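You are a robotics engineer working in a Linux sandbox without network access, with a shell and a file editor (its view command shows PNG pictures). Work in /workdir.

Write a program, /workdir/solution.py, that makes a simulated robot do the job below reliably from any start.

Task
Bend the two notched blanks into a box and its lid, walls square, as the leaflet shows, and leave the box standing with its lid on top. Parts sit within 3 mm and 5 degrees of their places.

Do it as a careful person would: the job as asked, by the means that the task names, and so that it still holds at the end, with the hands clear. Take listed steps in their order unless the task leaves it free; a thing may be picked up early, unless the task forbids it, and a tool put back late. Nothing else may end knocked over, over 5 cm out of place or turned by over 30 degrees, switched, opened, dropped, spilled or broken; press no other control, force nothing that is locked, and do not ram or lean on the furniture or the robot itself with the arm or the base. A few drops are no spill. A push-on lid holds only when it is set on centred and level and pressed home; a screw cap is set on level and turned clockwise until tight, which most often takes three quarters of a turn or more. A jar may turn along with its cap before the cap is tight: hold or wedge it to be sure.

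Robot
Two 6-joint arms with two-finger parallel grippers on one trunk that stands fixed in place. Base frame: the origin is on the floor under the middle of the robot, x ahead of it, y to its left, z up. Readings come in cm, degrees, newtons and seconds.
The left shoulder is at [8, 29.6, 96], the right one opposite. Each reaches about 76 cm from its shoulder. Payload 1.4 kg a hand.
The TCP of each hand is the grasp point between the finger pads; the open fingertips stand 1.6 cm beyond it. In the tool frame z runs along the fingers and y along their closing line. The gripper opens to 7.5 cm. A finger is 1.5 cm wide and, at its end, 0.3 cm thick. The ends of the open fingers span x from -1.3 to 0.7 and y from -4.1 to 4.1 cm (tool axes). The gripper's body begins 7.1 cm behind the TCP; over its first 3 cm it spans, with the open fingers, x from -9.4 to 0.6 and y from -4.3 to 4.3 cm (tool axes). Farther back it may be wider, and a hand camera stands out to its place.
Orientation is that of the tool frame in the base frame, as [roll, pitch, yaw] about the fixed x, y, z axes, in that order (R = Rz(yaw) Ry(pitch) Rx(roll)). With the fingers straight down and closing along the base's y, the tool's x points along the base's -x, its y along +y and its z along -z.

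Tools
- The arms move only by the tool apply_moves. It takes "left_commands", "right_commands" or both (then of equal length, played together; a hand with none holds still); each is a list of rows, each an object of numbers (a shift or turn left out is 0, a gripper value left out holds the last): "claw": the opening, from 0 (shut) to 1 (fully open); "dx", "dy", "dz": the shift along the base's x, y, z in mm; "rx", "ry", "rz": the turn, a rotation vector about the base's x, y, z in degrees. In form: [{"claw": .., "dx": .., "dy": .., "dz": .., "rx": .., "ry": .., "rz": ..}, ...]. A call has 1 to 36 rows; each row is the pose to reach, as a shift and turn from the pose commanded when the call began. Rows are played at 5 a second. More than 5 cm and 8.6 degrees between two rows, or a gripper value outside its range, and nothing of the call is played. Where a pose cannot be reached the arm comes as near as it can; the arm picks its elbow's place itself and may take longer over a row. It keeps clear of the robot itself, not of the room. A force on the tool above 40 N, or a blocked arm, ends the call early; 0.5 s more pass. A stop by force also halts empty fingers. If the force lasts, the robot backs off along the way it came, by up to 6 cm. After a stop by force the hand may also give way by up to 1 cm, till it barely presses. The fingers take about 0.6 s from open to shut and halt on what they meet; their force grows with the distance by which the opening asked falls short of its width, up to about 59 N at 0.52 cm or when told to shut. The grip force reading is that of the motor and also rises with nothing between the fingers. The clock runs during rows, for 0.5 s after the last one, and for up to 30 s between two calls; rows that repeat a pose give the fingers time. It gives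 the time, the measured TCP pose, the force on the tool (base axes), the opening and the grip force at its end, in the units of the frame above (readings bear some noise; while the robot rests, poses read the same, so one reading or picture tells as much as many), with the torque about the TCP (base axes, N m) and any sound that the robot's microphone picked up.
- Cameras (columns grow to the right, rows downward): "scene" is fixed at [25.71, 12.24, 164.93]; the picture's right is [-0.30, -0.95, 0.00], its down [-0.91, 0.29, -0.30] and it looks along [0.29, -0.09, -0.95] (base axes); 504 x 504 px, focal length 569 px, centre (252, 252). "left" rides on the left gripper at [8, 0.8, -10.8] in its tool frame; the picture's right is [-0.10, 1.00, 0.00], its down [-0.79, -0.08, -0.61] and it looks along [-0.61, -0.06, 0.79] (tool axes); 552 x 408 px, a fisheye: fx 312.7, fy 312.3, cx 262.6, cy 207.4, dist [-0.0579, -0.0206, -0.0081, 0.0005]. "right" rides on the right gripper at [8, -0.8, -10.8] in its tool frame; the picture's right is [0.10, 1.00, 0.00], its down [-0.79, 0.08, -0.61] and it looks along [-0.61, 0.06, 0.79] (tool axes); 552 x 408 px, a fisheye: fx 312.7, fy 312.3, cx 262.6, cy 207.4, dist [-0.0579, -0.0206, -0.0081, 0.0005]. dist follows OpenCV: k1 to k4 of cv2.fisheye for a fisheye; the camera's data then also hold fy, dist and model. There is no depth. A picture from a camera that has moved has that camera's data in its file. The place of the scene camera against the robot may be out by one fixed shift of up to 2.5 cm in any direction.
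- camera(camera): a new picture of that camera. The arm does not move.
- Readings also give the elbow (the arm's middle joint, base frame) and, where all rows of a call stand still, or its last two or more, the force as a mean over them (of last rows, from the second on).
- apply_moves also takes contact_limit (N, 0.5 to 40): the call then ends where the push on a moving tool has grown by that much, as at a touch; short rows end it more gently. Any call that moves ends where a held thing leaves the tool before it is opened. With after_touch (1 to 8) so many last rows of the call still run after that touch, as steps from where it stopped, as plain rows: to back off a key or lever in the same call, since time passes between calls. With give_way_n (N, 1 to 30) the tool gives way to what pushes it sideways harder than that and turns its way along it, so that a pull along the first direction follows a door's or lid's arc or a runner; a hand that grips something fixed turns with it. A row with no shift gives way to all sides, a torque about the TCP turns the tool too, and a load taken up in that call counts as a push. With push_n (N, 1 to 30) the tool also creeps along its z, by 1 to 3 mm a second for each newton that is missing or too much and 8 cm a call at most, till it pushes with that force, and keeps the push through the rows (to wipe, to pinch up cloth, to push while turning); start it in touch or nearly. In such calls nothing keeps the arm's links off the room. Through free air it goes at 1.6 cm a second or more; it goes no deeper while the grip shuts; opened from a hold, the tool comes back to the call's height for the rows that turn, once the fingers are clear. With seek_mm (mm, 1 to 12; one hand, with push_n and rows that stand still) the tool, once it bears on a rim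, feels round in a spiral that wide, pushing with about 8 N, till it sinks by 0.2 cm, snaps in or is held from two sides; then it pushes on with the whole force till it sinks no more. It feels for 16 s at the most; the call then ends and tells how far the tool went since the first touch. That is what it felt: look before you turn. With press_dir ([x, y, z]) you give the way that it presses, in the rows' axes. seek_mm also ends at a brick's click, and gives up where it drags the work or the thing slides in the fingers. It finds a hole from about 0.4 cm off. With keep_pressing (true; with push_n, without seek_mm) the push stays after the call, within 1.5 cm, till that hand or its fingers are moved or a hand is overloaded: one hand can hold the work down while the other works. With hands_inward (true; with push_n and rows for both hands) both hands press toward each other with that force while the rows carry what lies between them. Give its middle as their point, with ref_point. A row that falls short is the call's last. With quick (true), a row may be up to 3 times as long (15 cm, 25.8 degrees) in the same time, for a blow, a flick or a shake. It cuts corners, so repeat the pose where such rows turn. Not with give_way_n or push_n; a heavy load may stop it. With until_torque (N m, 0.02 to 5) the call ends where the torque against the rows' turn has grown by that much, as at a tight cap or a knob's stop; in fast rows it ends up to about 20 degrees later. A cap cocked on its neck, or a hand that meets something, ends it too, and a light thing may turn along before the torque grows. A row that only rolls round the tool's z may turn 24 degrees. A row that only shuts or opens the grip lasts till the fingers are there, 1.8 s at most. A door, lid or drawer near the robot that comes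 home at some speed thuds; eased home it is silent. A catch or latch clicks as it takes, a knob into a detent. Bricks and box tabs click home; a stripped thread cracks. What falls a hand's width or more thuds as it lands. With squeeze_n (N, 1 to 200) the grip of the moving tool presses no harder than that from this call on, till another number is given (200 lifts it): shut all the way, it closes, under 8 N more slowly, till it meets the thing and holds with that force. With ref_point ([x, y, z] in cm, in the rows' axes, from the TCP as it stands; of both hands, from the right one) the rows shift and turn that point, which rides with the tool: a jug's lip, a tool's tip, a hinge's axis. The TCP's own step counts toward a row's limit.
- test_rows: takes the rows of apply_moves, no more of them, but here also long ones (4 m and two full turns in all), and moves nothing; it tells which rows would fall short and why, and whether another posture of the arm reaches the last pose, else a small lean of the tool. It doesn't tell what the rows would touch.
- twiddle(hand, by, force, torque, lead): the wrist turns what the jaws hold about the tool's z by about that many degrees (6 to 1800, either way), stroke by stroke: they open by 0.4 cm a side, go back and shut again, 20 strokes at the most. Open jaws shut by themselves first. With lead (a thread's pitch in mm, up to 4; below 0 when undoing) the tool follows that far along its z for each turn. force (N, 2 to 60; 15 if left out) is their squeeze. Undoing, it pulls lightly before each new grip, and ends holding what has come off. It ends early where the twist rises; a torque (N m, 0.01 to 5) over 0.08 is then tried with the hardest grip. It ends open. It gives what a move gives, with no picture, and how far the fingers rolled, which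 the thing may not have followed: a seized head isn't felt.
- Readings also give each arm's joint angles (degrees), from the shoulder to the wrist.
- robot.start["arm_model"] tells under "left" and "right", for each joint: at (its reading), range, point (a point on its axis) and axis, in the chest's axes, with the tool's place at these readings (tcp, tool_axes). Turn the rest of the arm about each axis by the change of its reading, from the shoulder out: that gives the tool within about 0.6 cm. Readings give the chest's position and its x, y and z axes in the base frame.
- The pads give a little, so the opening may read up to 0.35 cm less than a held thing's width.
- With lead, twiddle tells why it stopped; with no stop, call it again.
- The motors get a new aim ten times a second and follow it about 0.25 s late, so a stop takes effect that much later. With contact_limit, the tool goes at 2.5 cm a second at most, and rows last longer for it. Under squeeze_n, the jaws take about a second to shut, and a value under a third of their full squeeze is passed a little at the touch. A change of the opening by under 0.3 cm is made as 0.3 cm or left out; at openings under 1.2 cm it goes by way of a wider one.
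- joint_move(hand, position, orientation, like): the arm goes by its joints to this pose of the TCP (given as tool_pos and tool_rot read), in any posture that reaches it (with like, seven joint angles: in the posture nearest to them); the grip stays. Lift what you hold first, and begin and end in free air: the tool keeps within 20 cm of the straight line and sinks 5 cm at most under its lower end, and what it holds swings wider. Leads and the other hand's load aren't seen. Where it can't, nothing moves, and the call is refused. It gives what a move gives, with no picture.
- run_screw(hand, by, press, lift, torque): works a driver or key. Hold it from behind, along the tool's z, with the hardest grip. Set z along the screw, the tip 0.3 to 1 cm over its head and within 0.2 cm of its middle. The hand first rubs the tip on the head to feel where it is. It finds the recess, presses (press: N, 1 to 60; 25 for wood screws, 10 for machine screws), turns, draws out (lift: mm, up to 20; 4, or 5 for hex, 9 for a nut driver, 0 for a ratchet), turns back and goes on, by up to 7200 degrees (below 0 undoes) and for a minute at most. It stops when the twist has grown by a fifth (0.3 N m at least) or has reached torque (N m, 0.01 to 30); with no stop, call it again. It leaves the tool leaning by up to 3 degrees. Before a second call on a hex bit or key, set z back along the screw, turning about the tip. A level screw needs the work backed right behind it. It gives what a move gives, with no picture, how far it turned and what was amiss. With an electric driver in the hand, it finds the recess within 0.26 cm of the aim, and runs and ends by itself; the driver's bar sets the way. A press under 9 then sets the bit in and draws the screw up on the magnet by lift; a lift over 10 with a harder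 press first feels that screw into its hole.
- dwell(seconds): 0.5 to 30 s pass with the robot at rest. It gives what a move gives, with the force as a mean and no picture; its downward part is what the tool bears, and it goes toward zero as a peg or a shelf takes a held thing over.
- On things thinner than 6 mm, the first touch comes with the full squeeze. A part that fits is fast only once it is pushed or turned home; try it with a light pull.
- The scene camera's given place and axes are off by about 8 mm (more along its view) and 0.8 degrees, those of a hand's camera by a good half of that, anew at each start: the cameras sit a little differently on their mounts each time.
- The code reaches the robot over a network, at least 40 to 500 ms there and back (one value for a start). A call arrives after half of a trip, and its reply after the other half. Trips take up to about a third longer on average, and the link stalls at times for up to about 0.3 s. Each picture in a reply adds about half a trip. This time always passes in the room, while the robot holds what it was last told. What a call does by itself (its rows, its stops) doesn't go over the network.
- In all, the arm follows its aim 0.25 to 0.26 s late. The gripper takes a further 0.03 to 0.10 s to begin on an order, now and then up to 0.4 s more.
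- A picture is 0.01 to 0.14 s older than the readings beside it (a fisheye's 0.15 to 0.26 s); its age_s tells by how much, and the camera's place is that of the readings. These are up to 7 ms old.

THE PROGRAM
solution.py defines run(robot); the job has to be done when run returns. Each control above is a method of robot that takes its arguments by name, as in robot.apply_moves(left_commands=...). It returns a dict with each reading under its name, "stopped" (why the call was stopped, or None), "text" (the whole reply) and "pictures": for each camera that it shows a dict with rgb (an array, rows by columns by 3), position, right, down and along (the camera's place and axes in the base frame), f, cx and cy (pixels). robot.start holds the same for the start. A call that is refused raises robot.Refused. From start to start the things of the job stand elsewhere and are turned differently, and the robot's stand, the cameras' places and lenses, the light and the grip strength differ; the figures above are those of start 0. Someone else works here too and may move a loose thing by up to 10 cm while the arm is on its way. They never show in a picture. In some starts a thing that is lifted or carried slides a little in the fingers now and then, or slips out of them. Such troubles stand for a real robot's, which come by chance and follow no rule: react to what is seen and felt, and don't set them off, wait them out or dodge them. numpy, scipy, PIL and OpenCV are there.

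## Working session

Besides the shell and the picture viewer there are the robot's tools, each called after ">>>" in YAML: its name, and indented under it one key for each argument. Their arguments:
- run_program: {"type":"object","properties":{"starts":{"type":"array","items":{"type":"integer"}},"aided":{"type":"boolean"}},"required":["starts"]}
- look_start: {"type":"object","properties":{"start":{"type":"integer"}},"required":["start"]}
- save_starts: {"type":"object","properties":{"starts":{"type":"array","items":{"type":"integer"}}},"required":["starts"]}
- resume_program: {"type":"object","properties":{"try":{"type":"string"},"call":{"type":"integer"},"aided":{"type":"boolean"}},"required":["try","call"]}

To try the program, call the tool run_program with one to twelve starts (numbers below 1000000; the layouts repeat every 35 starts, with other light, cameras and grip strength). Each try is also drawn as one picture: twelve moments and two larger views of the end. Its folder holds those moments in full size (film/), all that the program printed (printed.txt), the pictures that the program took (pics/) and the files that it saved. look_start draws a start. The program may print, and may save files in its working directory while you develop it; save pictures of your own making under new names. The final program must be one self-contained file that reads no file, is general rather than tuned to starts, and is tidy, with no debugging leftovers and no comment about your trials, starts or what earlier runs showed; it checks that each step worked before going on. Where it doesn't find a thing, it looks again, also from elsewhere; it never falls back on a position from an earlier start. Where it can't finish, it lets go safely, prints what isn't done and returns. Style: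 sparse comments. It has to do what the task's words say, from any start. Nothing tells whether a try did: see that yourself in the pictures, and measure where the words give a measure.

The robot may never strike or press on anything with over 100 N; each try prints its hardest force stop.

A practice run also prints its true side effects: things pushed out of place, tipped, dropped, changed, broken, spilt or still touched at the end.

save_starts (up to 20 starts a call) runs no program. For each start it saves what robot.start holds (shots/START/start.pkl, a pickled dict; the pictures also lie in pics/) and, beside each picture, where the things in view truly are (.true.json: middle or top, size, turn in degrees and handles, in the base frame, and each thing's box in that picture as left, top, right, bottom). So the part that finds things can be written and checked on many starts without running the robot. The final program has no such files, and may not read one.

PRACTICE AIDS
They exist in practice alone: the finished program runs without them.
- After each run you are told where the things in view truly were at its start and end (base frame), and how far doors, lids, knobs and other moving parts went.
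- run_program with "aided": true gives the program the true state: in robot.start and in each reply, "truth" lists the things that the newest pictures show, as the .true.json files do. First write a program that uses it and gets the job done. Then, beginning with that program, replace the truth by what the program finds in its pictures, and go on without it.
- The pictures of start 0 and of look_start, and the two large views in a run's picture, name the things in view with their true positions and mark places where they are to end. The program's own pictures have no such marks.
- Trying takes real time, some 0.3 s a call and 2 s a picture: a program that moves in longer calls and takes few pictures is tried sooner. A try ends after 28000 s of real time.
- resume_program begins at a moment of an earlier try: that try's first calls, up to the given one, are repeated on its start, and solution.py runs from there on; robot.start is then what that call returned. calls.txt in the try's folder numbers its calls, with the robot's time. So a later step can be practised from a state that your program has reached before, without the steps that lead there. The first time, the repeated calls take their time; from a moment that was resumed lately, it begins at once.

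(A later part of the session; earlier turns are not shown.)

```bash
cd /workdir; cat src/e_world.py
```

```text
# ---------------------------------------------------------------- what is where

JOINT_ERROR = vec(1.0, 1.4, 1.6, 3.0, 1.7, 2.7)
LOCAL_ERROR = vec(0.4, 0.4, 0.3, 0.1, 0.1, 0.13)


def hand_spheres(gap):
    """Centres and radii in the tool frame; the fingers come first."""
    rows = [(x, s * (gap / 2 + y), z, 0.05 * (1.5 - z)) for z in (1.5, 0.5, -0.7, -2, -3.8, -5.8) for s in (-1, 1)
            for x, y in ((FRONT, min(finger_outer(z), 2) - 0.1), (finger_back(z), 0.1), (finger_back(z) / 2, finger_outer(z) / 2))]
    rows += [(x, y, -8.5, 1.9) for x in (-0.9, -4.4, -7.9) for y in (-3.2, 0, 3.2)]
    rows += [(-4.4, 0, z, 3.3) for z in (-11.5, -14.5, -17.5)]
    rows += [(1.5, 0, -12, 1.2), (4.5, 0, -12, 1.2), (8.7, 0, -11.7, 2.6)]
    return np.array(rows)[:, :3], np.array(rows)[:, 3]


FINGERS = slice(0, 36)


def arm_spheres(arm, q, gap, load=None):
    T, points, axes = arm.chain(q)
    centres, radii = hand_spheres(gap)
    if load is not None:
        centres, radii = np.vstack([centres, apply(load.seat, load.hull())]), np.r_[radii, np.full(64, 0.5)]
    shoulder, elbow, wrist, motor = (points[..., i, :] for i in (1, 2, 3, 4))
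    links = [motor, motor + 2.2 * unit(motor - apply(T, (-4.4, 0, -16.7))), wrist, (motor + wrist) / 2]
    links += [wrist + t * (elbow - wrist) for t in (0.2, 0.4, 0.6, 0.8, 1)] + [(shoulder + elbow) / 2]
    return np.concatenate([apply(T, centres), np.stack(links, -2)], -2), np.r_[radii, 3.6, 3.6, 4.3, 3.6, 3.8, 3.8, 3.8, 4, 5, 4.5]


def apart(a, b):
    """The least distance between two sets of spheres, for each set in the stack `a`."""
    d = cdist(a[0].reshape(-1, 3), b[0]).reshape(a[0].shape[:-1] + (-1,))
    return (d - a[1][:, None] - b[1]).min((-1, -2))


def distance(P, solids):
    d = np.full(P.shape[:-1], 99.0)
    for T, half in solids:
        q = np.abs((P - T[:3, 3]) @ T[:3, :3]) - half
        d = np.minimum(d, norm(np.maximum(q, 0)) + np.minimum(q.max(-1), 0))
    return d


def sheet_solids(tray, but=None):
    return [(frame(c, np.stack([unit(a), unit(b), unit(np.cross(a, b))], 1)), vec(norm(a), norm(b), SHEET / 2))
            for i, (c, a, b) in enumerate(placed(tray.pose, tray.plates(tray.angles))) if i - 1 != but]


def block_solid(tray):
    return tray.block @ shift(z=-tray.block_height / 2 - 0.05), vec(tray.reach[0] - 0.1, tray.reach[1] - 0.1, tray.block_height / 2)


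class World:
    """The parts' poses and the arms' errors, kept by one Kalman filter."""

    def __init__(self, rig):
        self.rig = rig
        self.box, self.lid = self.trays = Tray("box", 14.0, 5.4, 3.6, 4.4), Tray("lid", 14.4, 5.8, 2.2, 3.0)
        self.slot = {rig.left: 0, rig.right: 12, self.box: 24, self.lid: 34}
        self.spread = np.diag(np.r_[JOINT_ERROR, LOCAL_ERROR, JOINT_ERROR, LOCAL_ERROR, np.ones(20)] ** 2)
        for tray in self.trays:
            self.forget(self.part(tray, 6, 4), 0.1)
        self.baulk = self.bare = None

    @property
    def known(self):
        return [tray for tray in self.trays if tray.seat is not None]

    @property
    def bench(self):
        return np.mean([tray.block[2, 3] - tray.block_height - SHEET / 2 for tray in self.known] or [76])

    @property
    def covered(self):
        """Whether the lid lies over the box."""
        both = len(self.known) == 2 and self.lid.holder is None and self.box.holder is None
        return both and norm((self.lid.pose - self.box.pose)[:2, 3]) < 2

    def load(self, arm):
        return next((tray for tray in self.trays if tray.holder is arm), None)

    def part(self, tray, first=0, count=10):
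        return np.arange(count) + self.slot[tray] + first

    def forget(self, i, doubt):
        self.spread[i, :] = self.spread[:, i] = 0
        self.spread[i, i] = np.square(doubt)

    def loosen(self, tray, tilt=0.0, yaw=0.0, xy=0.0, z=0.0):
        i = self.part(tray, 0, 6)
        self.spread[i, i] += vec(tilt, tilt, yaw, xy, xy, z) ** 2

    def place(self, tray, T, tilt, yaw, xy, z):
        tray.pose = T
        self.forget(self.part(tray, 0, 6), vec(tilt, tilt, yaw, xy, xy, z))

    def hand_over(self, tray, arm):
        """From now on the tray rides in this hand, or with None rests where it is."""
        T = tray.pose
        tray.vacated, tray.holder = tray.block, arm
        self.place(tray, T, 2, 2, 0.5, 0.5)
        for flap in (LEFT, RIGHT):
            self.swing(tray, flap, 90, 1)

    def swing(self, tray, flap, angle, doubt):
        tray.angles[flap] = np.clip(angle, 0, 90)
        self.forget(self.part(tray, 6 + flap, 1), doubt)

    def unsettle(self, arm, fresh=False):
        """Under a changing load the joints' play shifts the hand unread."""
        i = self.part(arm, 6, 6)
        if fresh:
            arm.local = np.zeros(6)
            self.forget(i, LOCAL_ERROR)
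        else:
            self.spread[i, i] += vec(0.7, 0.7, 0.7, 0.3, 0.3, 0.3) ** 2

    def flap_doubt(self, tray):
        return np.sqrt(np.diag(self.spread)[self.part(tray, 6, 4)])

    def picture(self, camera):
        return View(self.rig.robot.camera(camera=camera)["pictures"][camera])

    def view(self, arm):
        """A new picture of this hand's camera, posed in the true frame, with the robot masked out."""
        view = self.picture(arm.side)
        arm.reading = view.pose @ inv(arm.given_mount)
        d, i = between(arm.seen_at, arm.reading), self.part(arm, 6, 6)
        lasting = np.exp(-norm(d[3:]) / 12 - norm(d[:3]) / 35)
        arm.seen_at, arm.local = arm.reading, arm.local * lasting
        self.spread[i, :] *= lasting
        self.spread[:, i] *= lasting
        self.spread[i, i] += (1 - lasting ** 2) * LOCAL_ERROR ** 2
        view.pose = arm.pose @ arm.mount
        view.hide([apply(inv(arm.mount), P) for P in gripper_pieces(arm.gap)], 3)
        other = self.rig.other(arm)
        centres, radii = arm_spheres(other, other.joints, other.gap)
        balls = centres[FINGERS.stop:, None] + radii[FINGERS.stop:, None, None] * unit(cuboid((-1, 1), (-1, 1), (-1, 1)))
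        view.hide([apply(inv(view.pose), P) for P in [apply(other.pose, P) for P in gripper_pieces(other.gap)] + list(balls)], 6)
        return view

    def screens(self, tray):
        """Whatever else may hide this tray's edges."""
        plates = [p for other in self.known for p in placed(other.block, other.block_plates())]
        return plates + [p for other in self.known if other is not tray for p in placed(other.pose, other.plates(other.angles))]

    def relative(self, arm, tray):
        """How the filter's state changes the tray as this arm's hand sees it."""
        H, origin = np.zeros((10, len(self.spread))), tray.pose[:3, 3]
        H[:, self.part(tray)] = np.eye(10)
        for each, sign in [(arm, -1)] + [(tray.holder, 1)] * (tray.holder is not None):
            T, points, axes = each.chain(each.joints)
            points, axes = np.vstack([points] + [T[:3, 3]] * 3), np.vstack([axes, np.eye(3)])
            H[:6, self.part(each, 0, 9)] += sign * np.c_[axes, np.radians(np.cross(axes, origin - points))].T
            H[3:6, self.part(each, 9, 3)] += sign * np.eye(3)
        return H

    def doubt(self, arm, tray):
        H = self.relative(arm, tray)
        return float(np.sqrt(np.trace((H @ self.spread @ H.T)[3:6, 3:6])))

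    def match(self, arm, view, tray):
        """The best fit of the tray's edges to this view, within the doubt about its pose."""
        view.pose = arm.pose @ arm.mount
        H, others = self.relative(arm, tray), self.screens(tray)
        S = H @ self.spread @ H.T + 1e-6 * np.eye(10)
        fits = [fit_tray(view, tray, S, others, x) for x in [np.zeros(10)] + rough_fits(view, tray, S, others)]
        if self.flap_doubt(tray).max() > 4:
            x = swung_flaps(view, tray, max(fits).change, self.flap_doubt(tray), others)
            fits.append(fit_tray(view, tray, S, others, x, (3, 2, 2, 1.5)))
        return max(fits), H, S

    def observe(self, arm, view, tray, least=0.0):
        """Corrects the state by the tray's edges in this view; tells whether they were found."""
        fit, H, S = self.match(arm, view, tray)
        keep(side=arm.side, name=tray.name, cam=view.pose, T=tray.pose, angles=tray.angles, S=S, x=fit.change, others=self.screens(tray), share=fit.share, count=fit.count, hidden=cv2.imencode('.png', view.clear_to)[1])  # dev
        note('  see', arm.side[0], tray.name, int(100 * fit.share), fit.count, 'chi', round(fit.change @ inv(S) @ fit.change), fit.change[:6].round(1).tolist(), (tray.angles + fit.change[6:]).round().astype(int).tolist())  # dev
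        if fit.share < max(least, 0.6 if tray.folded else 0.72) or fit.count < 40 or fit.change @ inv(S) @ fit.change > 80:
            return False
        gain = self.spread @ H.T @ inv(S)
        self.spread = self.spread - gain @ (S - inv(inv(S) + fit.information)) @ gain.T
        self.spread = (self.spread + self.spread.T) / 2
        d = gain @ fit.change
        for each in self.known:
            each.pose, each.angles = nudge(each.pose, d[self.part(each)]), each.angles + d[self.part(each, 6, 4)]
        for each in self.rig.arms:
            each.offsets, each.local = each.offsets + d[self.part(each, 0, 6)], each.local + d[self.part(each, 6, 6)]
        return True

    def look(self, arm, tray):
        return self.observe(arm, self.view(arm), tray)

    def choose(self, arm, view, tray, poses, doubts, least):
        """Puts the tray at the one of these poses that fits the view best, if that fits well."""
        before, merits = (tray.seat, self.spread.copy()), []
        for T in poses:
            self.place(tray, T, *doubts)
            fit = self.match(arm, view, tray)[0]
            merits.append(fit.merit * (fit.share >= least))
        if poses:
            self.place(tray, poses[np.argmax(merits)], *doubts)
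            if self.observe(arm, view, tray, least):
                return True
        tray.seat, self.spread = before
        return False

    def is_bare_block(self, view, T):
        """Whether this outline is that of an emptied block, which is warmer in colour than tin."""
        if all(tray.vacated is None or norm((tray.vacated - T)[:2, 3]) > 3 for tray in self.trays):
            return False
        top, around = (np.median(sample(view.warmth, view.project(apply(T, cuboid((-x, x), (-y, y), (z, z))))))
                       for x, y, z in ((5, 1.5, 0), (16, 12, self.bench - T[2, 3])))
        return around - top < 0.22

    def find(self, arm, view, tray):
        """Searches the whole view for the tray; tells whether it is there."""
        view.pose, bench = arm.pose @ arm.mount, self.bench
        if tray.vacated is None:
            poses = search(view, tray, bench + tray.block_height)
        else:
            poses = search(view, tray, bench + tray.wall) + search(view, tray, bench + tray.block_height + 1)
            edgewise = Tray(tray.name, 2 * tray.reach[FAR], tray.wall, 2 * tray.reach[LEFT], 0)
            edgewise.angles = tray.angles
            poses += [T @ shift(0, -tray.wall / 2, -tray.reach[LEFT]) @ turn(x=90) for T in search(view, edgewise, bench + edgewise.wall)]
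            poses = [T for T in poses if not self.is_bare_block(view, T)]
        if tray.seat is not None:
            poses = [T for T in poses if norm((T - tray.pose)[:2, 3]) < (16 if tray.vacated is None else 45)]
        if tray is self.box and self.lid.seat is not None and self.lid.holder is None:
            poses = [T for T in poses if norm((T - self.lid.pose)[:2, 3]) > 3]
        found = self.choose(arm, view, tray, poses, (0.2 if tray.vacated is None else 8, 4, 2, 2), 0.78)
        tray.side_known &= not found or tray.vacated is None
        return found

    def find_baulk(self, view):
        """The front foot of the dark timber behind the blanks."""
        x, yaw, y = np.meshgrid(np.arange(40, 80, 0.25), np.arange(-10, 10.1, 1), np.arange(-22, 30, 1.0), indexing="ij")
        x = x - y * np.tan(np.radians(yaw))
        u = [view.project(np.stack([x + dx, y, 0 * y + self.bench], -1)) for dx in (-0.7, 0.7, 4)]
        before, foot, face = (sample(np.log(view.grey + 10), v) for v in u)
        seen = np.all([view.shows(v) for v in u], 0)
        score = (np.clip(before - np.maximum(foot, face), 0, 1) * seen).sum(-1) / (seen.sum(-1) + 6)
        k = np.unravel_index(score.argmax(), score.shape)
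        note('baulk', float(score[k]), float(x[k][22]), float(yaw[k][0]))  # dev
        if score[k] > 0.25:
            self.baulk = shift(x[k][22], 0, self.bench) @ turn(z=yaw[k][0])

    def find_room(self, views):
        """A map of how far each place on the bench is from anything that doesn't look like bare bench."""
        P = np.stack(np.meshgrid(np.arange(10, 70, 0.5), np.arange(-40, 50, 0.5), [self.bench], indexing="ij"), -1)[:, :, 0]
        off, bare = distance(P, [block_solid(tray) for tray in self.known]), np.zeros(P.shape[:2], bool)
        for view in views:
            u = view.project(P)
            seen = view.shows(u)
            around = seen & (off > 3) & (off < 9)
            if around.sum() > 200:
                light, warmth = np.log(sample(view.grey, u) + 10), sample(view.warmth, u)
                bare |= seen & (np.abs(light - np.median(light[around])) < 0.28) & (np.abs(warmth - np.median(warmth[around])) < 0.13)
        bare = cv2.medianBlur(bare.astype("u1"), 3)
        self.bare = cv2.distanceTransform(np.pad(bare[1:-1, 1:-1], 1), cv2.DIST_L2, 5) / 2

    def margin(self, P):
        """How far these points are from anything else on the bench."""
        return np.minimum(sample(self.bare, (P[..., 1::-1] - (-40, 10)) * 2, 1, 0), distance(P, self.solids()))

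    def solids(self, but=()):
        fixed = []
        if self.baulk is not None:
            fixed += [(self.baulk @ shift(15, 0, 4.5), vec(15, 70, 4.5)),
                      (self.baulk @ shift(1.6, 0, 9) @ turn(y=16) @ shift(10, 0, 15), vec(10, 70, 15))]
        for tray in self.known:
            fixed += [block_solid(tray)] * (tray not in but or tray.vacated is not None) + sheet_solids(tray) * (tray not in but)
        return fixed

    def room(self, spheres, touched=None, carried=None):
        """The free distance around an arm; its fingers may be at the `touched` tray."""
        P, radii = spheres
        d = np.minimum(distance(P, self.solids((touched, carried))), P[..., 2] - self.bench - np.where(radii > 1, 1.0, -0.8))
        if touched is not None:
            body = P[..., FINGERS.stop:, :]
            d[..., FINGERS.stop:] = np.minimum(d[..., FINGERS.stop:], distance(body, sheet_solids(touched) + [block_solid(touched)]))
        return (d - radii).min(-1)
```

```bash
cd /workdir; cat src/f_plan.py; cat dev/build.sh dev/show.sh dev/ed.py; cat dev/tools.py; ls dev tmp | head -100
```

```text
# ---------------------------------------------------------------- planning

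FINGER_EDGES = np.array([(x, s * y, z) for z in np.arange(1.55, -3.6, -0.25) for s in (-1, 1)
                         for x, y in ((FRONT, finger_outer(z) - 0.08), (finger_back(z), 0.15))])
PUSHED_TO = (90, 62, 90, 62)  # the jaws finish the long walls
Touch = namedtuple("Touch", "angle lever hold stray")


class Push:
    """One or many fingertip strokes on a flap. A row of `form` holds the tool's lean about x and y, its yaw,
    how far it turns with the flap, and the tip's place from the hinge and along it."""

    def __init__(self, tray, flap, form):
        self.tray, self.flap, self.form = tray, flap, form
        self.bias, self.reached = np.zeros(3), tray.angles[flap]
        x, y, yaw, self.follow, self.radius, self.along = form.T
        self.R = (turn(x, y) @ turn(z=yaw) @ DOWN)[..., :3, :3]

    def axes(self, angle):
        way, face = (v[self.flap] for v in self.tray.axes(np.full(4, angle)))
        return np.stack([way, HINGE[self.flap % 2], face])

    def turned(self, angle):
        return rot(HINGE[self.flap] * (self.follow * angle)[..., None]) @ self.R

    def touch(self, r, u, h):
        """From the fingers' points in the flap's axes: the lowest height over the flap, the lever of
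        that touch, and the foothold, which is how far the fingers can slide before they slip off."""
        wall, span = self.tray.wall, self.tray.span[self.flap]
        h = np.where((r > -0.15) & (r < wall + 0.1) & (np.abs(u) < span + 0.1), h, 9)
        lever = np.take_along_axis(r, (h + 0.09 * r).argmin(-1)[..., None], -1)[..., 0]
        hold = np.where(h < h.min(-1, keepdims=True) + 0.2, np.minimum(wall - r, span - np.abs(u)), -1).max(-1)
        return h.min(-1), np.maximum(lever, 0.3 * wall), hold

    def contact(self, angle):
        r, u, h = np.moveaxis(self.axes(angle) @ self.turned(angle) @ (FINGER_EDGES - TIP_MIDDLE).T, -2, 0)
        return self.touch(r + self.radius[..., None], u + self.along[..., None], h)

    def pose(self, angle):
        place = np.stack([self.radius, self.along, SHEET / 2 - self.contact(angle)[0]], -1) + self.bias
        tip = self.tray.reach[self.flap] * OUTWARD[self.flap] + place @ self.axes(angle)
        return self.tray.pose @ frame(tip, self.turned(angle)) @ frame(-TIP_MIDDLE)

    def normal(self, angle):
        return self.tray.pose[:3, :3] @ self.axes(min(angle, 90))[2]

    def needed(self, angle):
        return self.force_at(self.contact(angle)[1])

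    def force_at(self, lever):
        return 100 * self.tray.torque[self.flap] / lever

    def progress(self, T):
        """The flap's angle under a tool at T, its lever and foothold, and how far the tip has strayed."""
        P = apply(inv(self.tray.pose) @ T, np.vstack([FINGER_EDGES, TIP_MIDDLE])) - self.tray.reach[self.flap] * OUTWARD[self.flap]
        polar = P @ OUTWARD[self.flap] - 1j * P[:, 2]
        on = (abs(polar) > 0.6) & (abs(polar) < self.tray.wall + 0.2) & (abs(P @ HINGE[self.flap]) < self.tray.span[self.flap] + 0.2)
        angle = max(np.degrees(np.angle(polar[on]).max(initial=-1)), self.reached - 5)
        r, u, h = self.axes(angle) @ P.T
        height, lever, hold = self.touch(r, u, h)
        return Touch(angle, lever, hold if height < 0.4 else -1, vec(r[-1] - self.radius, u[-1] - self.along, 0))


def rate_pushes(world, arm, push):
    """The cost of each stroke, and the arm's spheres along it."""
    tray, flap = push.tray, push.flap
    others, costs, bodies = sheet_solids(tray, flap) + [block_solid(tray)], [], []
    for angle in np.linspace(0, PUSHED_TO[flap], 3):
        T, force, axes = push.pose(angle), np.minimum(push.needed(angle), 60), push.axes(angle) @ tray.pose[:3, :3].T
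        q, room = arm.solve(T)
        lead, K = arm.yielding(q, -force[:, None] * axes[2]), axes @ arm.stiffness(q) @ axes.T
        room = np.minimum(room, np.minimum(q + lead - arm.limits[:, 0], arm.limits[:, 1] - q - lead).min(-1))
        spheres = arm_spheres(arm, q, 0)
        cost = (norm(lead) / 22) ** 2 + 4 * lack(room - 2, 10) + 6 * lack(world.room(spheres, tray) - 0.3, 1.8)
        cost += 2 * lack(distance(spheres[0][:, 6:FINGERS.stop], others).min(1) + 0.1, 0.5)
        cost += (K[:, :2, 2] / K[:, 2:, 2]) ** 2 @ vec(3, 1.5) * (1.3 - angle / 90)  # a wrong force makes the tip slide
        _, lever, hold = push.contact(angle)
        costs.append(cost + (force / 17) ** 2 + 0.9 * (tray.wall / lever) ** 2 + 12 * lack(hold, 0.35 + 0.2 * tray.wall))
        bodies.append(spheres[0])
    cost = (np.max(costs, 0) + np.mean(costs, 0)) / 2 + 0.3 * (push.along / 3) ** 2
    return cost, np.stack(bodies, 1), spheres[1]


def plan_pushes(world, arm, tray, flap):
    """Good strokes for each of five places along the flap, by random search and refinement."""
    rng, count = np.random.default_rng(1), 8000
    lean = 68 * rng.random(count) ** 0.6 * np.exp(2j * np.pi * rng.random(count))
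    places = np.linspace(-1, 1, 5) * min(tray.span[flap] - 1, 4.5)
    forms = np.c_[lean.real, lean.imag, rng.uniform(-180, 180, count), rng.uniform(-0.1, 0.8, count),
                  tray.wall - rng.uniform(0.1, 1, count), rng.choice(places, count)]
    kept = []
    for scale in (1, 0.6, 0.3):
        push = Push(tray, flap, forms)
        forms = forms[np.min([arm.solve(push.pose(a))[1] for a in (0, PUSHED_TO[flap])], 0) > 1]
        if len(forms):
            cost, bodies, radii = rate_pushes(world, arm, Push(tray, flap, forms))
            best = [k for place in places for k in [k for k in np.argsort(cost) if forms[k, 5] == place][:16]]
            kept += [(cost[k], forms[k], bodies[k], radii) for k in best]
            forms = np.repeat(forms[best], 15, 0)
            forms = forms + scale * vec(7, 7, 14, 0.12, 0.12, 0) * rng.standard_normal(forms.shape)
    return sorted(kept, key=lambda row: row[0])


def plan_fold(world, tray, flaps):
    """A stroke for each hand, on opposite flaps and in line, so that the two hold the blank for each other."""
    best, (left, right) = (60,), world.rig.arms
    for a, b in (flaps, flaps[::-1]):
        theirs = plan_pushes(world, right, tray, b)
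        for cost, form, body, radii in plan_pushes(world, left, tray, a):
            some = [row for row in theirs if row[1][5] == form[5] and cost + row[0] < best[0]]
            if some:
                bodies = np.stack([row[2] for row in some])
                free = np.min([apart((bodies[:, k], radii), (body[k], radii)) for k in range(3)], 0)
                total = cost + np.array([row[0] for row in some]) + 5 * lack(free - 0.6, 2.5)
                if total.min() < best[0]:
                    best = (total.min(), {left: Push(tray, a, form), right: Push(tray, b, some[total.argmin()][1])})
                    why = (float(cost), float(some[total.argmin()][0]), float(free[total.argmin()]))  # dev
    if len(best) == 1:
        raise Trouble(f"no clear way to bend the walls of the {tray.name}")
    note('plan', tray.name, np.array(why).round(1), *[f"{p.flap} {p.form.round(1).tolist()} N {p.needed(0):.0f}/{p.needed(PUSHED_TO[p.flap]):.0f} h {p.contact(0)[2]:.1f}/{p.contact(PUSHED_TO[p.flap])[2]:.1f}" for p in best[1].values()])  # dev
    return best[1]


def rate_poses(world, arm, T, touched, limit=40):
    """The cost of poses of the open hand, by the joints' room and the arm's distance from things."""
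    q, room = arm.solve(T)
    cost = 4 * lack(room - 2, 20)
    some = cost < limit
    cost[some] += 6 * lack(world.room(arm_spheres(arm, q[some], 7.5), touched) - 0.3, 1.8)
    return cost


def grips_on(tray, from_rim, depth, places=(-1, 0, 1), most_lean=40):
    """Grips across the long walls, in the tray's frame, and what each costs by itself."""
    x, lean, way = (v.ravel() for v in np.meshgrid(places, np.arange(-most_lean, most_lean + 1, 8), (0, 180)))
    face = shift(z=-tray.wall) @ turn(x=180) if from_rim else np.eye(4)
    return face @ shift(x, 0, -depth) @ turn(y=lean) @ turn(z=way) @ DOWN @ frame(-TIP_MIDDLE), (lean / 35) ** 2 + (x / 4) ** 2


def rate_visits(world, arm, tray, poses, grips):
    """The cost of coming down to each grip at each pose of the tray."""
    T = np.reshape(poses, (-1, 1, 4, 4)) @ grips
    return np.maximum(rate_poses(world, arm, T, tray), 4 * lack(arm.solve(shift(z=tray.wall + 2.5) @ T)[1] - 2, 20))


def cheapest(costs, what):
    if not np.size(costs) or np.min(costs) > 30:
        raise Trouble(f"no clear way to {what}")
    note('  cheapest', what, float(np.min(costs)))  # dev
    return np.unravel_index(np.argmin(costs), np.shape(costs))


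def plan_visit(world, tray, grips, cost):
    """The empty hand and the one of these grips that are easiest."""
    costs = [cost + rate_visits(world, arm, tray, tray.pose, grips)[0] + 99 * (world.load(arm) is not None) for arm in world.rig.arms]
    i, k = cheapest(costs, f"reach the {tray.name}")
    return world.rig.arms[i], grips[k]


def rate_carrying(world, tray, goals):
    """The cost, by arm, goal and grip, of moving the tray with the same side up; and the grips."""
    if tray.holder is not None:
        grips = inv(tray.seat)[None]
        return [rate_visits(world, arm, tray, goals, grips) + 99 * (arm is not tray.holder) for arm in world.rig.arms], grips
    grips, cost = grips_on(tray, tray.rim_up, tray.grip_depth)
    return [cost + rate_visits(world, arm, tray, tray.pose, grips) + rate_visits(world, arm, tray, goals, grips) for arm in world.rig.arms], grips


def free_spots(world, tray, rim_up):
    """Poses in which the tray could stand on the bench, with their costs."""
    x, y, yaw = (v.ravel() for v in np.meshgrid(np.arange(22, 60, 2.0), np.arange(-20, 42, 2.0), np.arange(-90, 90, 15)))
    spots = shift(x, y, world.bench + SHEET / 2 + (0 if rim_up else tray.wall)) @ turn(z=yaw) @ turn(x=180 * rim_up)
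    cost = 6 * lack(world.margin(apply(spots, tray.hull()[::4])).min(-1) - 1.5, 5) + ((x - 38) / 25) ** 2 + ((y - 8) / 25) ** 2
    chosen = []
    for k in np.argsort(cost)[:3000]:
        if cost[k] < 8 and len(chosen) < 40 and all(np.hypot(x[k] - x[j], y[k] - y[j]) + abs(yaw[k] - yaw[j]) / 8 > 5 for j in chosen):
            chosen.append(k)
    return np.concatenate([spots[chosen], spots[chosen] @ turn(z=180)]), np.tile(cost[chosen], 2)


def lid_seat(box_pose, box):
    return box_pose @ turn(x=180) @ shift(z=box.wall + SHEET / 2)


# The lid's way onto the box: its roll, pitch and yaw, and its low corner's offset and depth below the rim.
APPROACH = ((12, 5, 1.5, 1, 6.5, -3), (12, 5, 1.5, 1.5, 3.5, -1.6), (12, 5, 1.5, 0.5, 0.5, -0.8))
ENTRY = ((12, 5, 1.5, 0.5, 0.5, 0.65), (12, 5, 1.5, -0.6, 0.4, 0.65), (12, 0, 1, -0.9, 0.2, 0.7), (12, 0, 0, -1, -0.6, 0.7),
         (0, 0, 0, -1, -1.1, 0.9))


def lid_way(lid, grip, side):
    """Those poses, from the lid's seat, with the low corner at the camera's end of the lid."""
    end = np.sign(apply(grip, (8, 0, -10.8))[0])
    corner = vec(end * lid.reach[FAR], side * lid.reach[LEFT], -lid.wall)
    roll, pitch, yaw, x, y, depth = np.array(APPROACH + ENTRY).T
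    return shift(corner[0] + end * x, corner[1] + side * y, -depth) @ turn(-side * roll, end * pitch, -end * side * yaw) @ frame(-corner)


def rate_covering(world, box_poses):
    """The cost of putting the lid on, by arm, side of its low corner, pose of the box and grip; and the grips."""
    seats = lid_seat(box_poses, world.box)
    costs, grips = rate_carrying(world, world.lid, seats)
    ways = np.array([[lid_way(world.lid, grip, side)[[0, 2, -1]] @ grip for grip in grips] for side in (-1, 1)])
    hands = seats[:, None, None] @ ways[:, None]
    return np.array([cost + 4 * lack(arm.solve(hands)[1].min(-1) - 2, 15) for arm, cost in zip(world.rig.arms, costs)]), grips


def plan_turn(world, tray):
    """How one hand passes the tray to the other, which sets it down the other way up: the giver, its grip,
    the tray's pose at the meeting, the taker's grip, and the spot."""
    from_rim = tray.rim_up if tray.holder is None else tray.held_by_rim
    spots, spot_cost = free_spots(world, tray, not from_rim)
    if tray is world.box and len(spots):
        covering = rate_covering(world, spots)[0].min((0, 1, 3))
        spot_cost = spot_cost + np.tile(np.minimum(covering.reshape(2, -1).min(0), 10), 2)
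    cheapest(spot_cost, f"set the {tray.name} down")
    gives, give_cost = grips_on(tray, from_rim, tray.grip_depth) if tray.holder is None else (inv(tray.seat)[None], np.zeros(1))
    takes, take_cost = grips_on(tray, not from_rim, tray.grip_depth, np.arange(-5, 5.1))
    rng, plans, costs = np.random.default_rng(2), [], []
    for giver in [tray.holder] if tray.holder else world.rig.arms:
        taker = world.rig.other(giver)
        picking = give_cost + (0 if tray.holder else rate_visits(world, giver, tray, tray.pose, gives)[0])
        setting = take_cost + spot_cost[:, None] + rate_visits(world, taker, tray, spots, takes)
        g, t = (rng.choice(len(c), 60000, p=np.exp(c.min() - c) / np.exp(c.min() - c).sum()) for c in (picking / 1.5, setting.min(0) / 1.5))
        meet = frame(rng.uniform((26, -10, world.bench + 9), (46, 20, world.bench + 24), (60000, 3)), Rotation.random(60000, rng).as_matrix())
        for scale in (1, 0.5, 0.25):
            poses = meet @ gives[g], meet @ takes[t], meet @ takes[t] @ shift(z=-6)
            cost = picking[g] + setting.min(0)[t] + (meet[:, 2, 3] - world.bench) / 8
            cost += 2 * lack(np.maximum(world.margin(meet[:, :3, 3] * (1, 1, 0) + UP * world.bench), 0), 8)
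            cost += sum(4 * lack(arm.solve(T)[1] - 2, 25) for arm, T in zip((giver, taker, taker), poses))
            some = np.argsort(cost)[:400]
            mine, theirs = (arm_spheres(arm, arm.solve(T[some])[0], 7.5) for arm, T in zip((giver, taker), poses))
            gap = np.array([apart((a, mine[1]), (b, theirs[1])) for a, b in zip(mine[0], theirs[0])])
            cost = cost[some] + 8 * lack(gap - 0.8, 1.8) + sum(4 * lack(world.room(s, carried=tray) - 1, 3) for s in (mine, theirs))
            best = some[np.argsort(cost)[:40]]
            plans.append((giver, gives[g[best[0]]], meet[best[0]], takes[t[best[0]]], spots[setting[:, t[best[0]]].argmin()]))
            costs.append(cost.min())
            g, t = np.repeat(g[best], 60), np.repeat(t[best], 60)
            meet = nudge(np.repeat(meet[best], 60, 0), scale * vec(12, 12, 12, 3, 3, 3) * rng.standard_normal((2400, 6)))
    return plans[cheapest(costs, f"turn the {tray.name} over")[0]]
#!/bin/bash
# usage: build.sh [experiment.py]
cd /workdir
if [ -n "$1" ]; then cat src/[a-y]*.py dev/devlog.py $1 > solution.py; else cat src/*.py dev/devlog.py > solution.py; fi
cat >> solution.py <<'F'
_run = run
def run(robot): devrun(robot, _run)
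F
python3 -m py_compile solution.py
#!/bin/bash
# usage: show.sh [run] [grep -v pattern]
cd /workdir; r=${1:-$(ls runs | tail -1)}; [ "$r" = "-" ] && r=$(ls runs | tail -1)
grep -Ev "${2:-xxxx}" runs/$r/notes.txt | sed -E 's/\[90, 90, 90, 90\] \[0.1, 0.1, 0.1, 0.1\]//; s/ +/ /g; s/, /,/g; s/\.0\b//g; s/([0-9]\.[0-9])[0-9]\b/\1/g' | cut -c1-${3:-190}
def sub(f,a,b):
    f='/workdir/src/'+f; s=open(f).read(); assert s.count(a)==1,(f,a,s.count(a)); open(f,'w').write(s.replace(a,b))
def cut(f,a,b,new):
    f='/workdir/src/'+f; s=open(f).read(); i=s.index(a); j=s.index(b,i) if b else len(s); open(f,'w').write(s[:i]+new+s[j:])
import sys, glob, pickle, os
sys.path[:0]=['/workdir/tmp','/workdir/dev']
from mont import mont
for f in sorted(glob.glob('/workdir/src/*.py')): exec(compile(open(f).read(),f,'exec'))
np.set_printoptions(precision=2, suppress=True, linewidth=170)
def note(*a): print(*a)
def keep(**k): pass
def load(run):
    d=glob.glob(f'/workdir/runs/{run}')[-1]
    L=pickle.load(open(d+'/log.pkl','rb')); st={}; files=sorted(glob.glob(d+'/pics/*.png'),key=lambda f:int(f.split('/')[-1].split('_')[0])); k=0; byc={}
    for f in files: byc.setdefault(f.split('_')[-1][:-4],[]).append(f)
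    for e in L:
        st={**st,**e['r']}; e['state']=st
        for c,p in e['r'].get('pictures',{}).items(): p['file']=byc[c].pop(0)
    return L
def pic(e,c=None):
    p=e['r']['pictures']; p=p[c] if c else list(p.values())[0]
    if 'rgb' not in p: p['rgb']=cv2.imread(p['file'])[...,::-1].copy()
    return p
def toolpose(st,h): return frame(st[h+'_tool_pos'],Rotation.from_euler('xyz',st[h+'_tool_rot'],degrees=True).as_matrix())
def bgr(p,g=.75): return (255*(p['rgb'][...,::-1]/255.)**g).astype('u1').copy()
def draw(im,view,tray,T,angles,others=(),col=(0,0,255),k=1):
    for u in visible_edges(view,tray,T,angles,others)[2]: cv2.circle(im,tuple(np.round((u+.5)*k-.5).astype(int)),0 if k<2 else 1,col,-1)
BOX=lambda:Tray('box',14,5.4,3.6,4.4); LID=lambda:Tray('lid',14.4,5.8,2.2,3.0)
LAY=[((47.7,13.7,18),(46.8,-4.9,2)),((45.3,11.1,1),(51.1,-10,30)),((36.3,7.1,14),(37.3,-13,-11)),((44.8,20.7,-18),(45.1,-.2,-38)),((49.8,15.5,7),(48.3,2.9,2)),((48,10.5,-5),(52.3,-5.2,10)),((41.8,8,-15),(47.5,-4.6,-12)),((51.9,5.7,-17),(47.5,-13.7,2)),((47.1,12,-14),(47.8,-7.7,-14)),((48,22,26),(51.9,-1.2,12)),((53.5,1.7,23),(45.7,-14.2,0)),((41.5,-.4,-16),(42.9,-14.8,26)),((43.8,10.4,11),(45,-3,-10)),((43.6,16.8,3),(44.7,3.5,-37)),((47.8,14.6,-32),(45.9,-8.8,33)),((41.4,18.3,-36),(40.8,2.2,-3)),((44.5,.6,18),(44.5,-16,24)),((36.4,9.2,-21),(32.1,-11.8,-38)),((41.4,14.6,-21),(47.5,-.8,-19)),((43.5,17,-20),(42.6,-4.5,26)),
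 ((51,24,-35),(53,0,30)),((52,23,35),(52,-17,35))]
def fake(lay,gap=2.5):
    class R: start=pickle.load(open('/workdir/shots/14/start.pkl','rb'))
    job=Job(R); w=job.world
    for t,p in zip(w.trays,lay): t.pose=shift(p[0],p[1],76+t.block_height)@turn(z=p[2]); pass
    w.baulk=shift(max(t.pose[0,3]+11 for t in w.trays)+gap,0,76)
    for a in job.rig.arms: a.mount=a.given_mount=inv(a.reading)@View(R.start['pictures'][a.side]).pose
    return job
BAULK=[(63.0,2.5),(62.2,2.0),(51.5,1.5),(62.0,0.0),(66.4,-0.5),(69.4,0.0),(57.9,2.5),(68.4,-2.0),(65.8,-1.5),(62.2,0.0),(69.2,-1.0),(59.6,-0.5),(57.0,3.5),(62.5,0.5),(64,2.0),(58.2,-2.0),(63.2,3.0),(50,0.0),(58.7,-2.5),(56.6,-0.5),(66,0),(64,0)]
def layout(k):
    job=fake(LAY[k]); job.world.baulk=shift(BAULK[k][0],0,76)@turn(z=BAULK[k][1]); return job
def sheet(run,idx,cols=3,k=1,crop=None,scale=1,out='/workdir/tmp/m.png'):
    L=load(run) if isinstance(run,str) else run; ims=[]
    for i in idx:
        p=pic(L[i]); v=View(p); im=cv2.resize(bgr(p),None,fx=k,fy=k,interpolation=cv2.INTER_CUBIC)
        for K in L[i].get('keep',[]):
            v.pose=K['cam']; h=cv2.imdecode(K['hidden'],0); v.clear_to=h if h.max()>1 else 255-255*h; t=BOX() if K['name']=='box' else LID()
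            draw(im,v,t,nudge(K['T'],K['x']),K['angles']+K['x'][6:],K['others'],k=k)
        if crop: im=im[crop[0]*k:crop[1]*k,crop[2]*k:crop[3]*k]
        ims.append(im)
    mont(ims,cols,out,scale,[str(i) for i in idx])
class Done(BaseException): pass
class Replay:
    """Feeds a logged run's replies back; raises Done after call `upto`."""
    class Refused(Exception): pass
    def __init__(s,run,upto=10**9):
        s.L=load(run) if isinstance(run,str) else run; s.i=0; s.upto=upto; s.start=s.L[0]['r']
    def __getattr__(s,n):
        def f(**kw):
            s.i+=1
            if s.i>s.upto or s.i>=len(s.L): raise Done
            e=s.L[s.i]; assert e['name']==n,(s.i,e['name'],n)
            if e['r'].get('pictures'): pic(e)
            return e['r']
        return f
def replay(run,upto):
    """Runs that run's own solution.py up to a call; gives its globals and the frames' locals."""
    G={}; exec(compile(open(glob.glob(f'/workdir/runs/{run}')[-1]+'/solution.py').read(),'sol','exec'),G)
    try: G['_run'](G['Proxy'](Replay(run,upto)))
    except BaseException as e:
        tb=e.__traceback__; F={}
        while tb: F[tb.tb_frame.f_code.co_name]=tb.tb_frame.f_locals; tb=tb.tb_next
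        if not isinstance(e,Done): print('ended by',repr(e))
        return G,F
dev:
build.sh
devlog.py
e1.py
e2.py
e3.py
e4.py
e5.py
e6.py
e7.py
e8.py
e9.py
ed.py
lib0.py
show.sh
tools.py
vis0.py

tmp:
a.png
a1.py
a2.py
a3.py
a4.py
a5.py
a6.py
b.png
f_task_hold.py
fc.pkl
fing.py
g1.py
g2.py
lay.py
leaf.png
looks.pkl
m.png
mont.py
ortho.py
stiff.py
t1.py
t2.py
t3.py
t3.txt
t4.py
t5.py
touch.pkl
```

```bash
cd /workdir; cat tmp/g2.py; cat dev/devlog.py; cat tmp/t3.py tmp/t4.py; cat dev/e9.py
```

```text
exec(open('/workdir/dev/tools.py').read())
from scipy.optimize import least_squares
D=pickle.load(open('tmp/touch.pkl','rb')); S=[]
for d in D:
    a=d['true'] if d['true'] is not None else d['vis']
    if d['felt']<3.5 or a<3 or (d['true'] is None and d['doubt']>3) or (d['run']=='018_start14' and d['name']=='box' and d['flap']%2==0 and a>89): continue
    t=BOX() if d['name']=='box' else LID(); way,face=(v[d['flap']] for v in t.axes(np.full(4,a)))
    A=np.stack([way,HINGE[d['flap']],face]); X=frame(-t.reach[d['flap']]*OUTWARD[d['flap']])@d['X']
    S.append((frame(R=A)@X,t.wall,t.span[d['flap']],(d['run'],d['name'],d['flap']),a))
from collections import Counter
C=Counter(s[3] for s in S)
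def edges(p):
    z=np.arange(0,5,.1); tip,x0,k,a,b,f,fx=p
    P=[np.c_[fx+0*z,s*(finger_outer(tip-z)+f),tip-z] for s in(-1,1)]+[np.c_[np.minimum(x0-k*z,finger_back(tip-z)),s*(a+b*z),tip-z] for s in(-1,1)]
    return np.vstack(P)
def res(p):
    P=edges(p); o=[]
    for X,w,sp,key,a in S:
        r,u,h=apply(X,P).T; h=h+5*(np.maximum(r-w,0)+np.maximum(-r,0)+np.maximum(abs(u)-sp,0)); o.append(h.min()-.035)
    return np.array(o)
W=np.array([min(1,(8/C[s[3]])**.5) for s in S])
p0=np.array([1.55,-.37,.9,.15,0,-.08,.62])
r=least_squares(lambda p:np.r_[res(p)*W,(p-p0)*.05],p0+[0,-.3,0,.1,.1,0,0],loss='soft_l1',f_scale=.1); print(r.x)
a,b=res(p0),res(r.x)
for k in C:
    m=np.array([s[3]==k for s in S]); print(k,m.sum(),'%.2f+-%.2f -> %.2f+-%.2f'%(a[m].mean(),a[m].std(),b[m].mean(),b[m].std()))


# ---- development only
import pickle, traceback
np.set_printoptions(precision=2, suppress=True, linewidth=170)
LOG=[]; NOTES=[]
def note(*a):
    s=' '.join(f'{x:.2f}' if isinstance(x,float) else str(x) for x in a); NOTES.append(f'[{len(LOG)-1}] '+s)
def keep(**k): LOG[-1].setdefault('keep',[]).append(k)
def _strip(r): return {k:({c:{a:b for a,b in p.items() if a!='rgb'} for c,p in v.items()} if k=='pictures' else v) for k,v in r.items()}
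class Proxy:
    def __init__(s,r): s._r=r; s.start=r.start; s.Refused=r.Refused; LOG.append(dict(name='start',kw={},r=_strip(r.start)))
    def __getattr__(s,n):
        def f(**kw):
            r=getattr(s._r,n)(**kw); LOG.append(dict(name=n,kw=kw,r=_strip(r)))
            if r.get('stopped'): note('STOPPED',r['stopped'][:150])
            for k in r:
                if 'out of reach' in k or 'sound' in k or 'hear' in k: note('!!',k,r[k])
            return r
        return f
def truth(name):
    for t in LOG[-1]['r'].get('truth',[]):
        if t['name']==name: return t
def flaps(w):
    return [ (truth(f'{a} {w} flap') or {}).get('now') for a in('first long','second long','first end','second end')]
def devrun(robot,f):
    try: f(Proxy(robot))
    except Exception: NOTES.append(traceback.format_exc()); print(traceback.format_exc()[-150:])
    pickle.dump(LOG,open('log.pkl','wb')); open('notes.txt','w').write('\n'.join(NOTES)+'\n')
def told(tray):
    for e in LOG[::-1]:
        if 'truth' in e['r']: break
    T={t['name']:t for t in e['r'].get('truth',[])}
    if not T: return ''
    w=tray.name; b=T.get('wide box blank' if w=='box' else 'narrow lid blank',{}); k=T.get(w+' forming block',{})
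    return ' '.join(str(v) for v in([T.get(f'{a} {w} flap',{}).get('now') for a in('first end','second long','second end','first long')],b.get('centre'),b.get('yaw'),b.get('tilt'),k.get('centre'))).replace(',','').replace('None','-')
def resumed(robot):
    job=Job(robot)
    for a in job.rig.arms:
        q=np.delete(robot.start[a.side+'_joint angles'],2)
        a.first=np.eye(4); a.first=inv(a.chain(q)[0])@a.reading
    return job
exec(open('dev/tools.py').read())
import time
from multiprocessing import Pool
def one(k):
    out=[]
    globals()['note']=lambda *a: out.append(' '.join(f'{x:.1f}' if isinstance(x,float) else str(x) for x in a))
    job=layout(k); w=job.world; t0=time.time()
    for t in w.trays:
        for fl in ((LEFT,RIGHT),(NEAR,FAR)):
            try: plan_fold(w,t,fl)
            except Trouble as e: out.append('FAIL '+str(e))
            t.angles[list(fl)]=90
    return f'{k} {LAY[k]} {time.time()-t0:.0f}s\n'+'\n'.join(out)
with Pool(2) as p:
    for r in p.map(one,range(len(LAY))): print(r)
exec(open('dev/tools.py').read())
import time
from multiprocessing import Pool
def one(k):
    out=[]
    globals()['note']=lambda *a: out.append(' '.join(f'{x:.1f}' if isinstance(x,float) else str(x) for x in a[2:]))
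    job=layout(k); w=job.world; t0=time.time()
    for t in w.trays: t.angles[:]=90
    X,Y=np.meshgrid(np.arange(10,70,.5),np.arange(-40,50,.5),indexing='ij')
    w.bare=cv2.distanceTransform(((X>BAULK[k][0]-33)&(Y<LAY[k][0][1]+22)&(Y>LAY[k][1][1]-10)).astype('u1'),cv2.DIST_L2,5)/2
    try:
        a,g,m,t,s=plan_turn(w,w.box)
        d=lambda g:'x%.0f l%.0f'%(apply(g,TIP_MIDDLE)[0],np.degrees(np.arcsin(g[0,2])))
        out.append(f'{a.side} give {d(g)} take {d(t)} meet {m[:3,3].round()} ax {m[:3,0].round(1)} spot {s[:2,3]} {heading(s):.0f}')
    except Trouble as e: out.append('FAIL '+str(e))
    return f'{k} {time.time()-t0:.0f}s '+' | '.join(out)
with Pool(2) as p:
    for r in p.map(one,range(len(LAY))): print(r)
def run(robot):
    job=resumed(robot)
    job.rig.move({a:[shift(z=8)@a.aim] for a in job.rig.arms})
    job.rig.move({a:[shift(0,a.sign*10,0)@a.aim] for a in job.rig.arms})
    for a in job.rig.arms: a.anchor()
    for t in job.world.trays:
        for f in range(4): job.world.swing(t,f,90,1)
    job.run()
```

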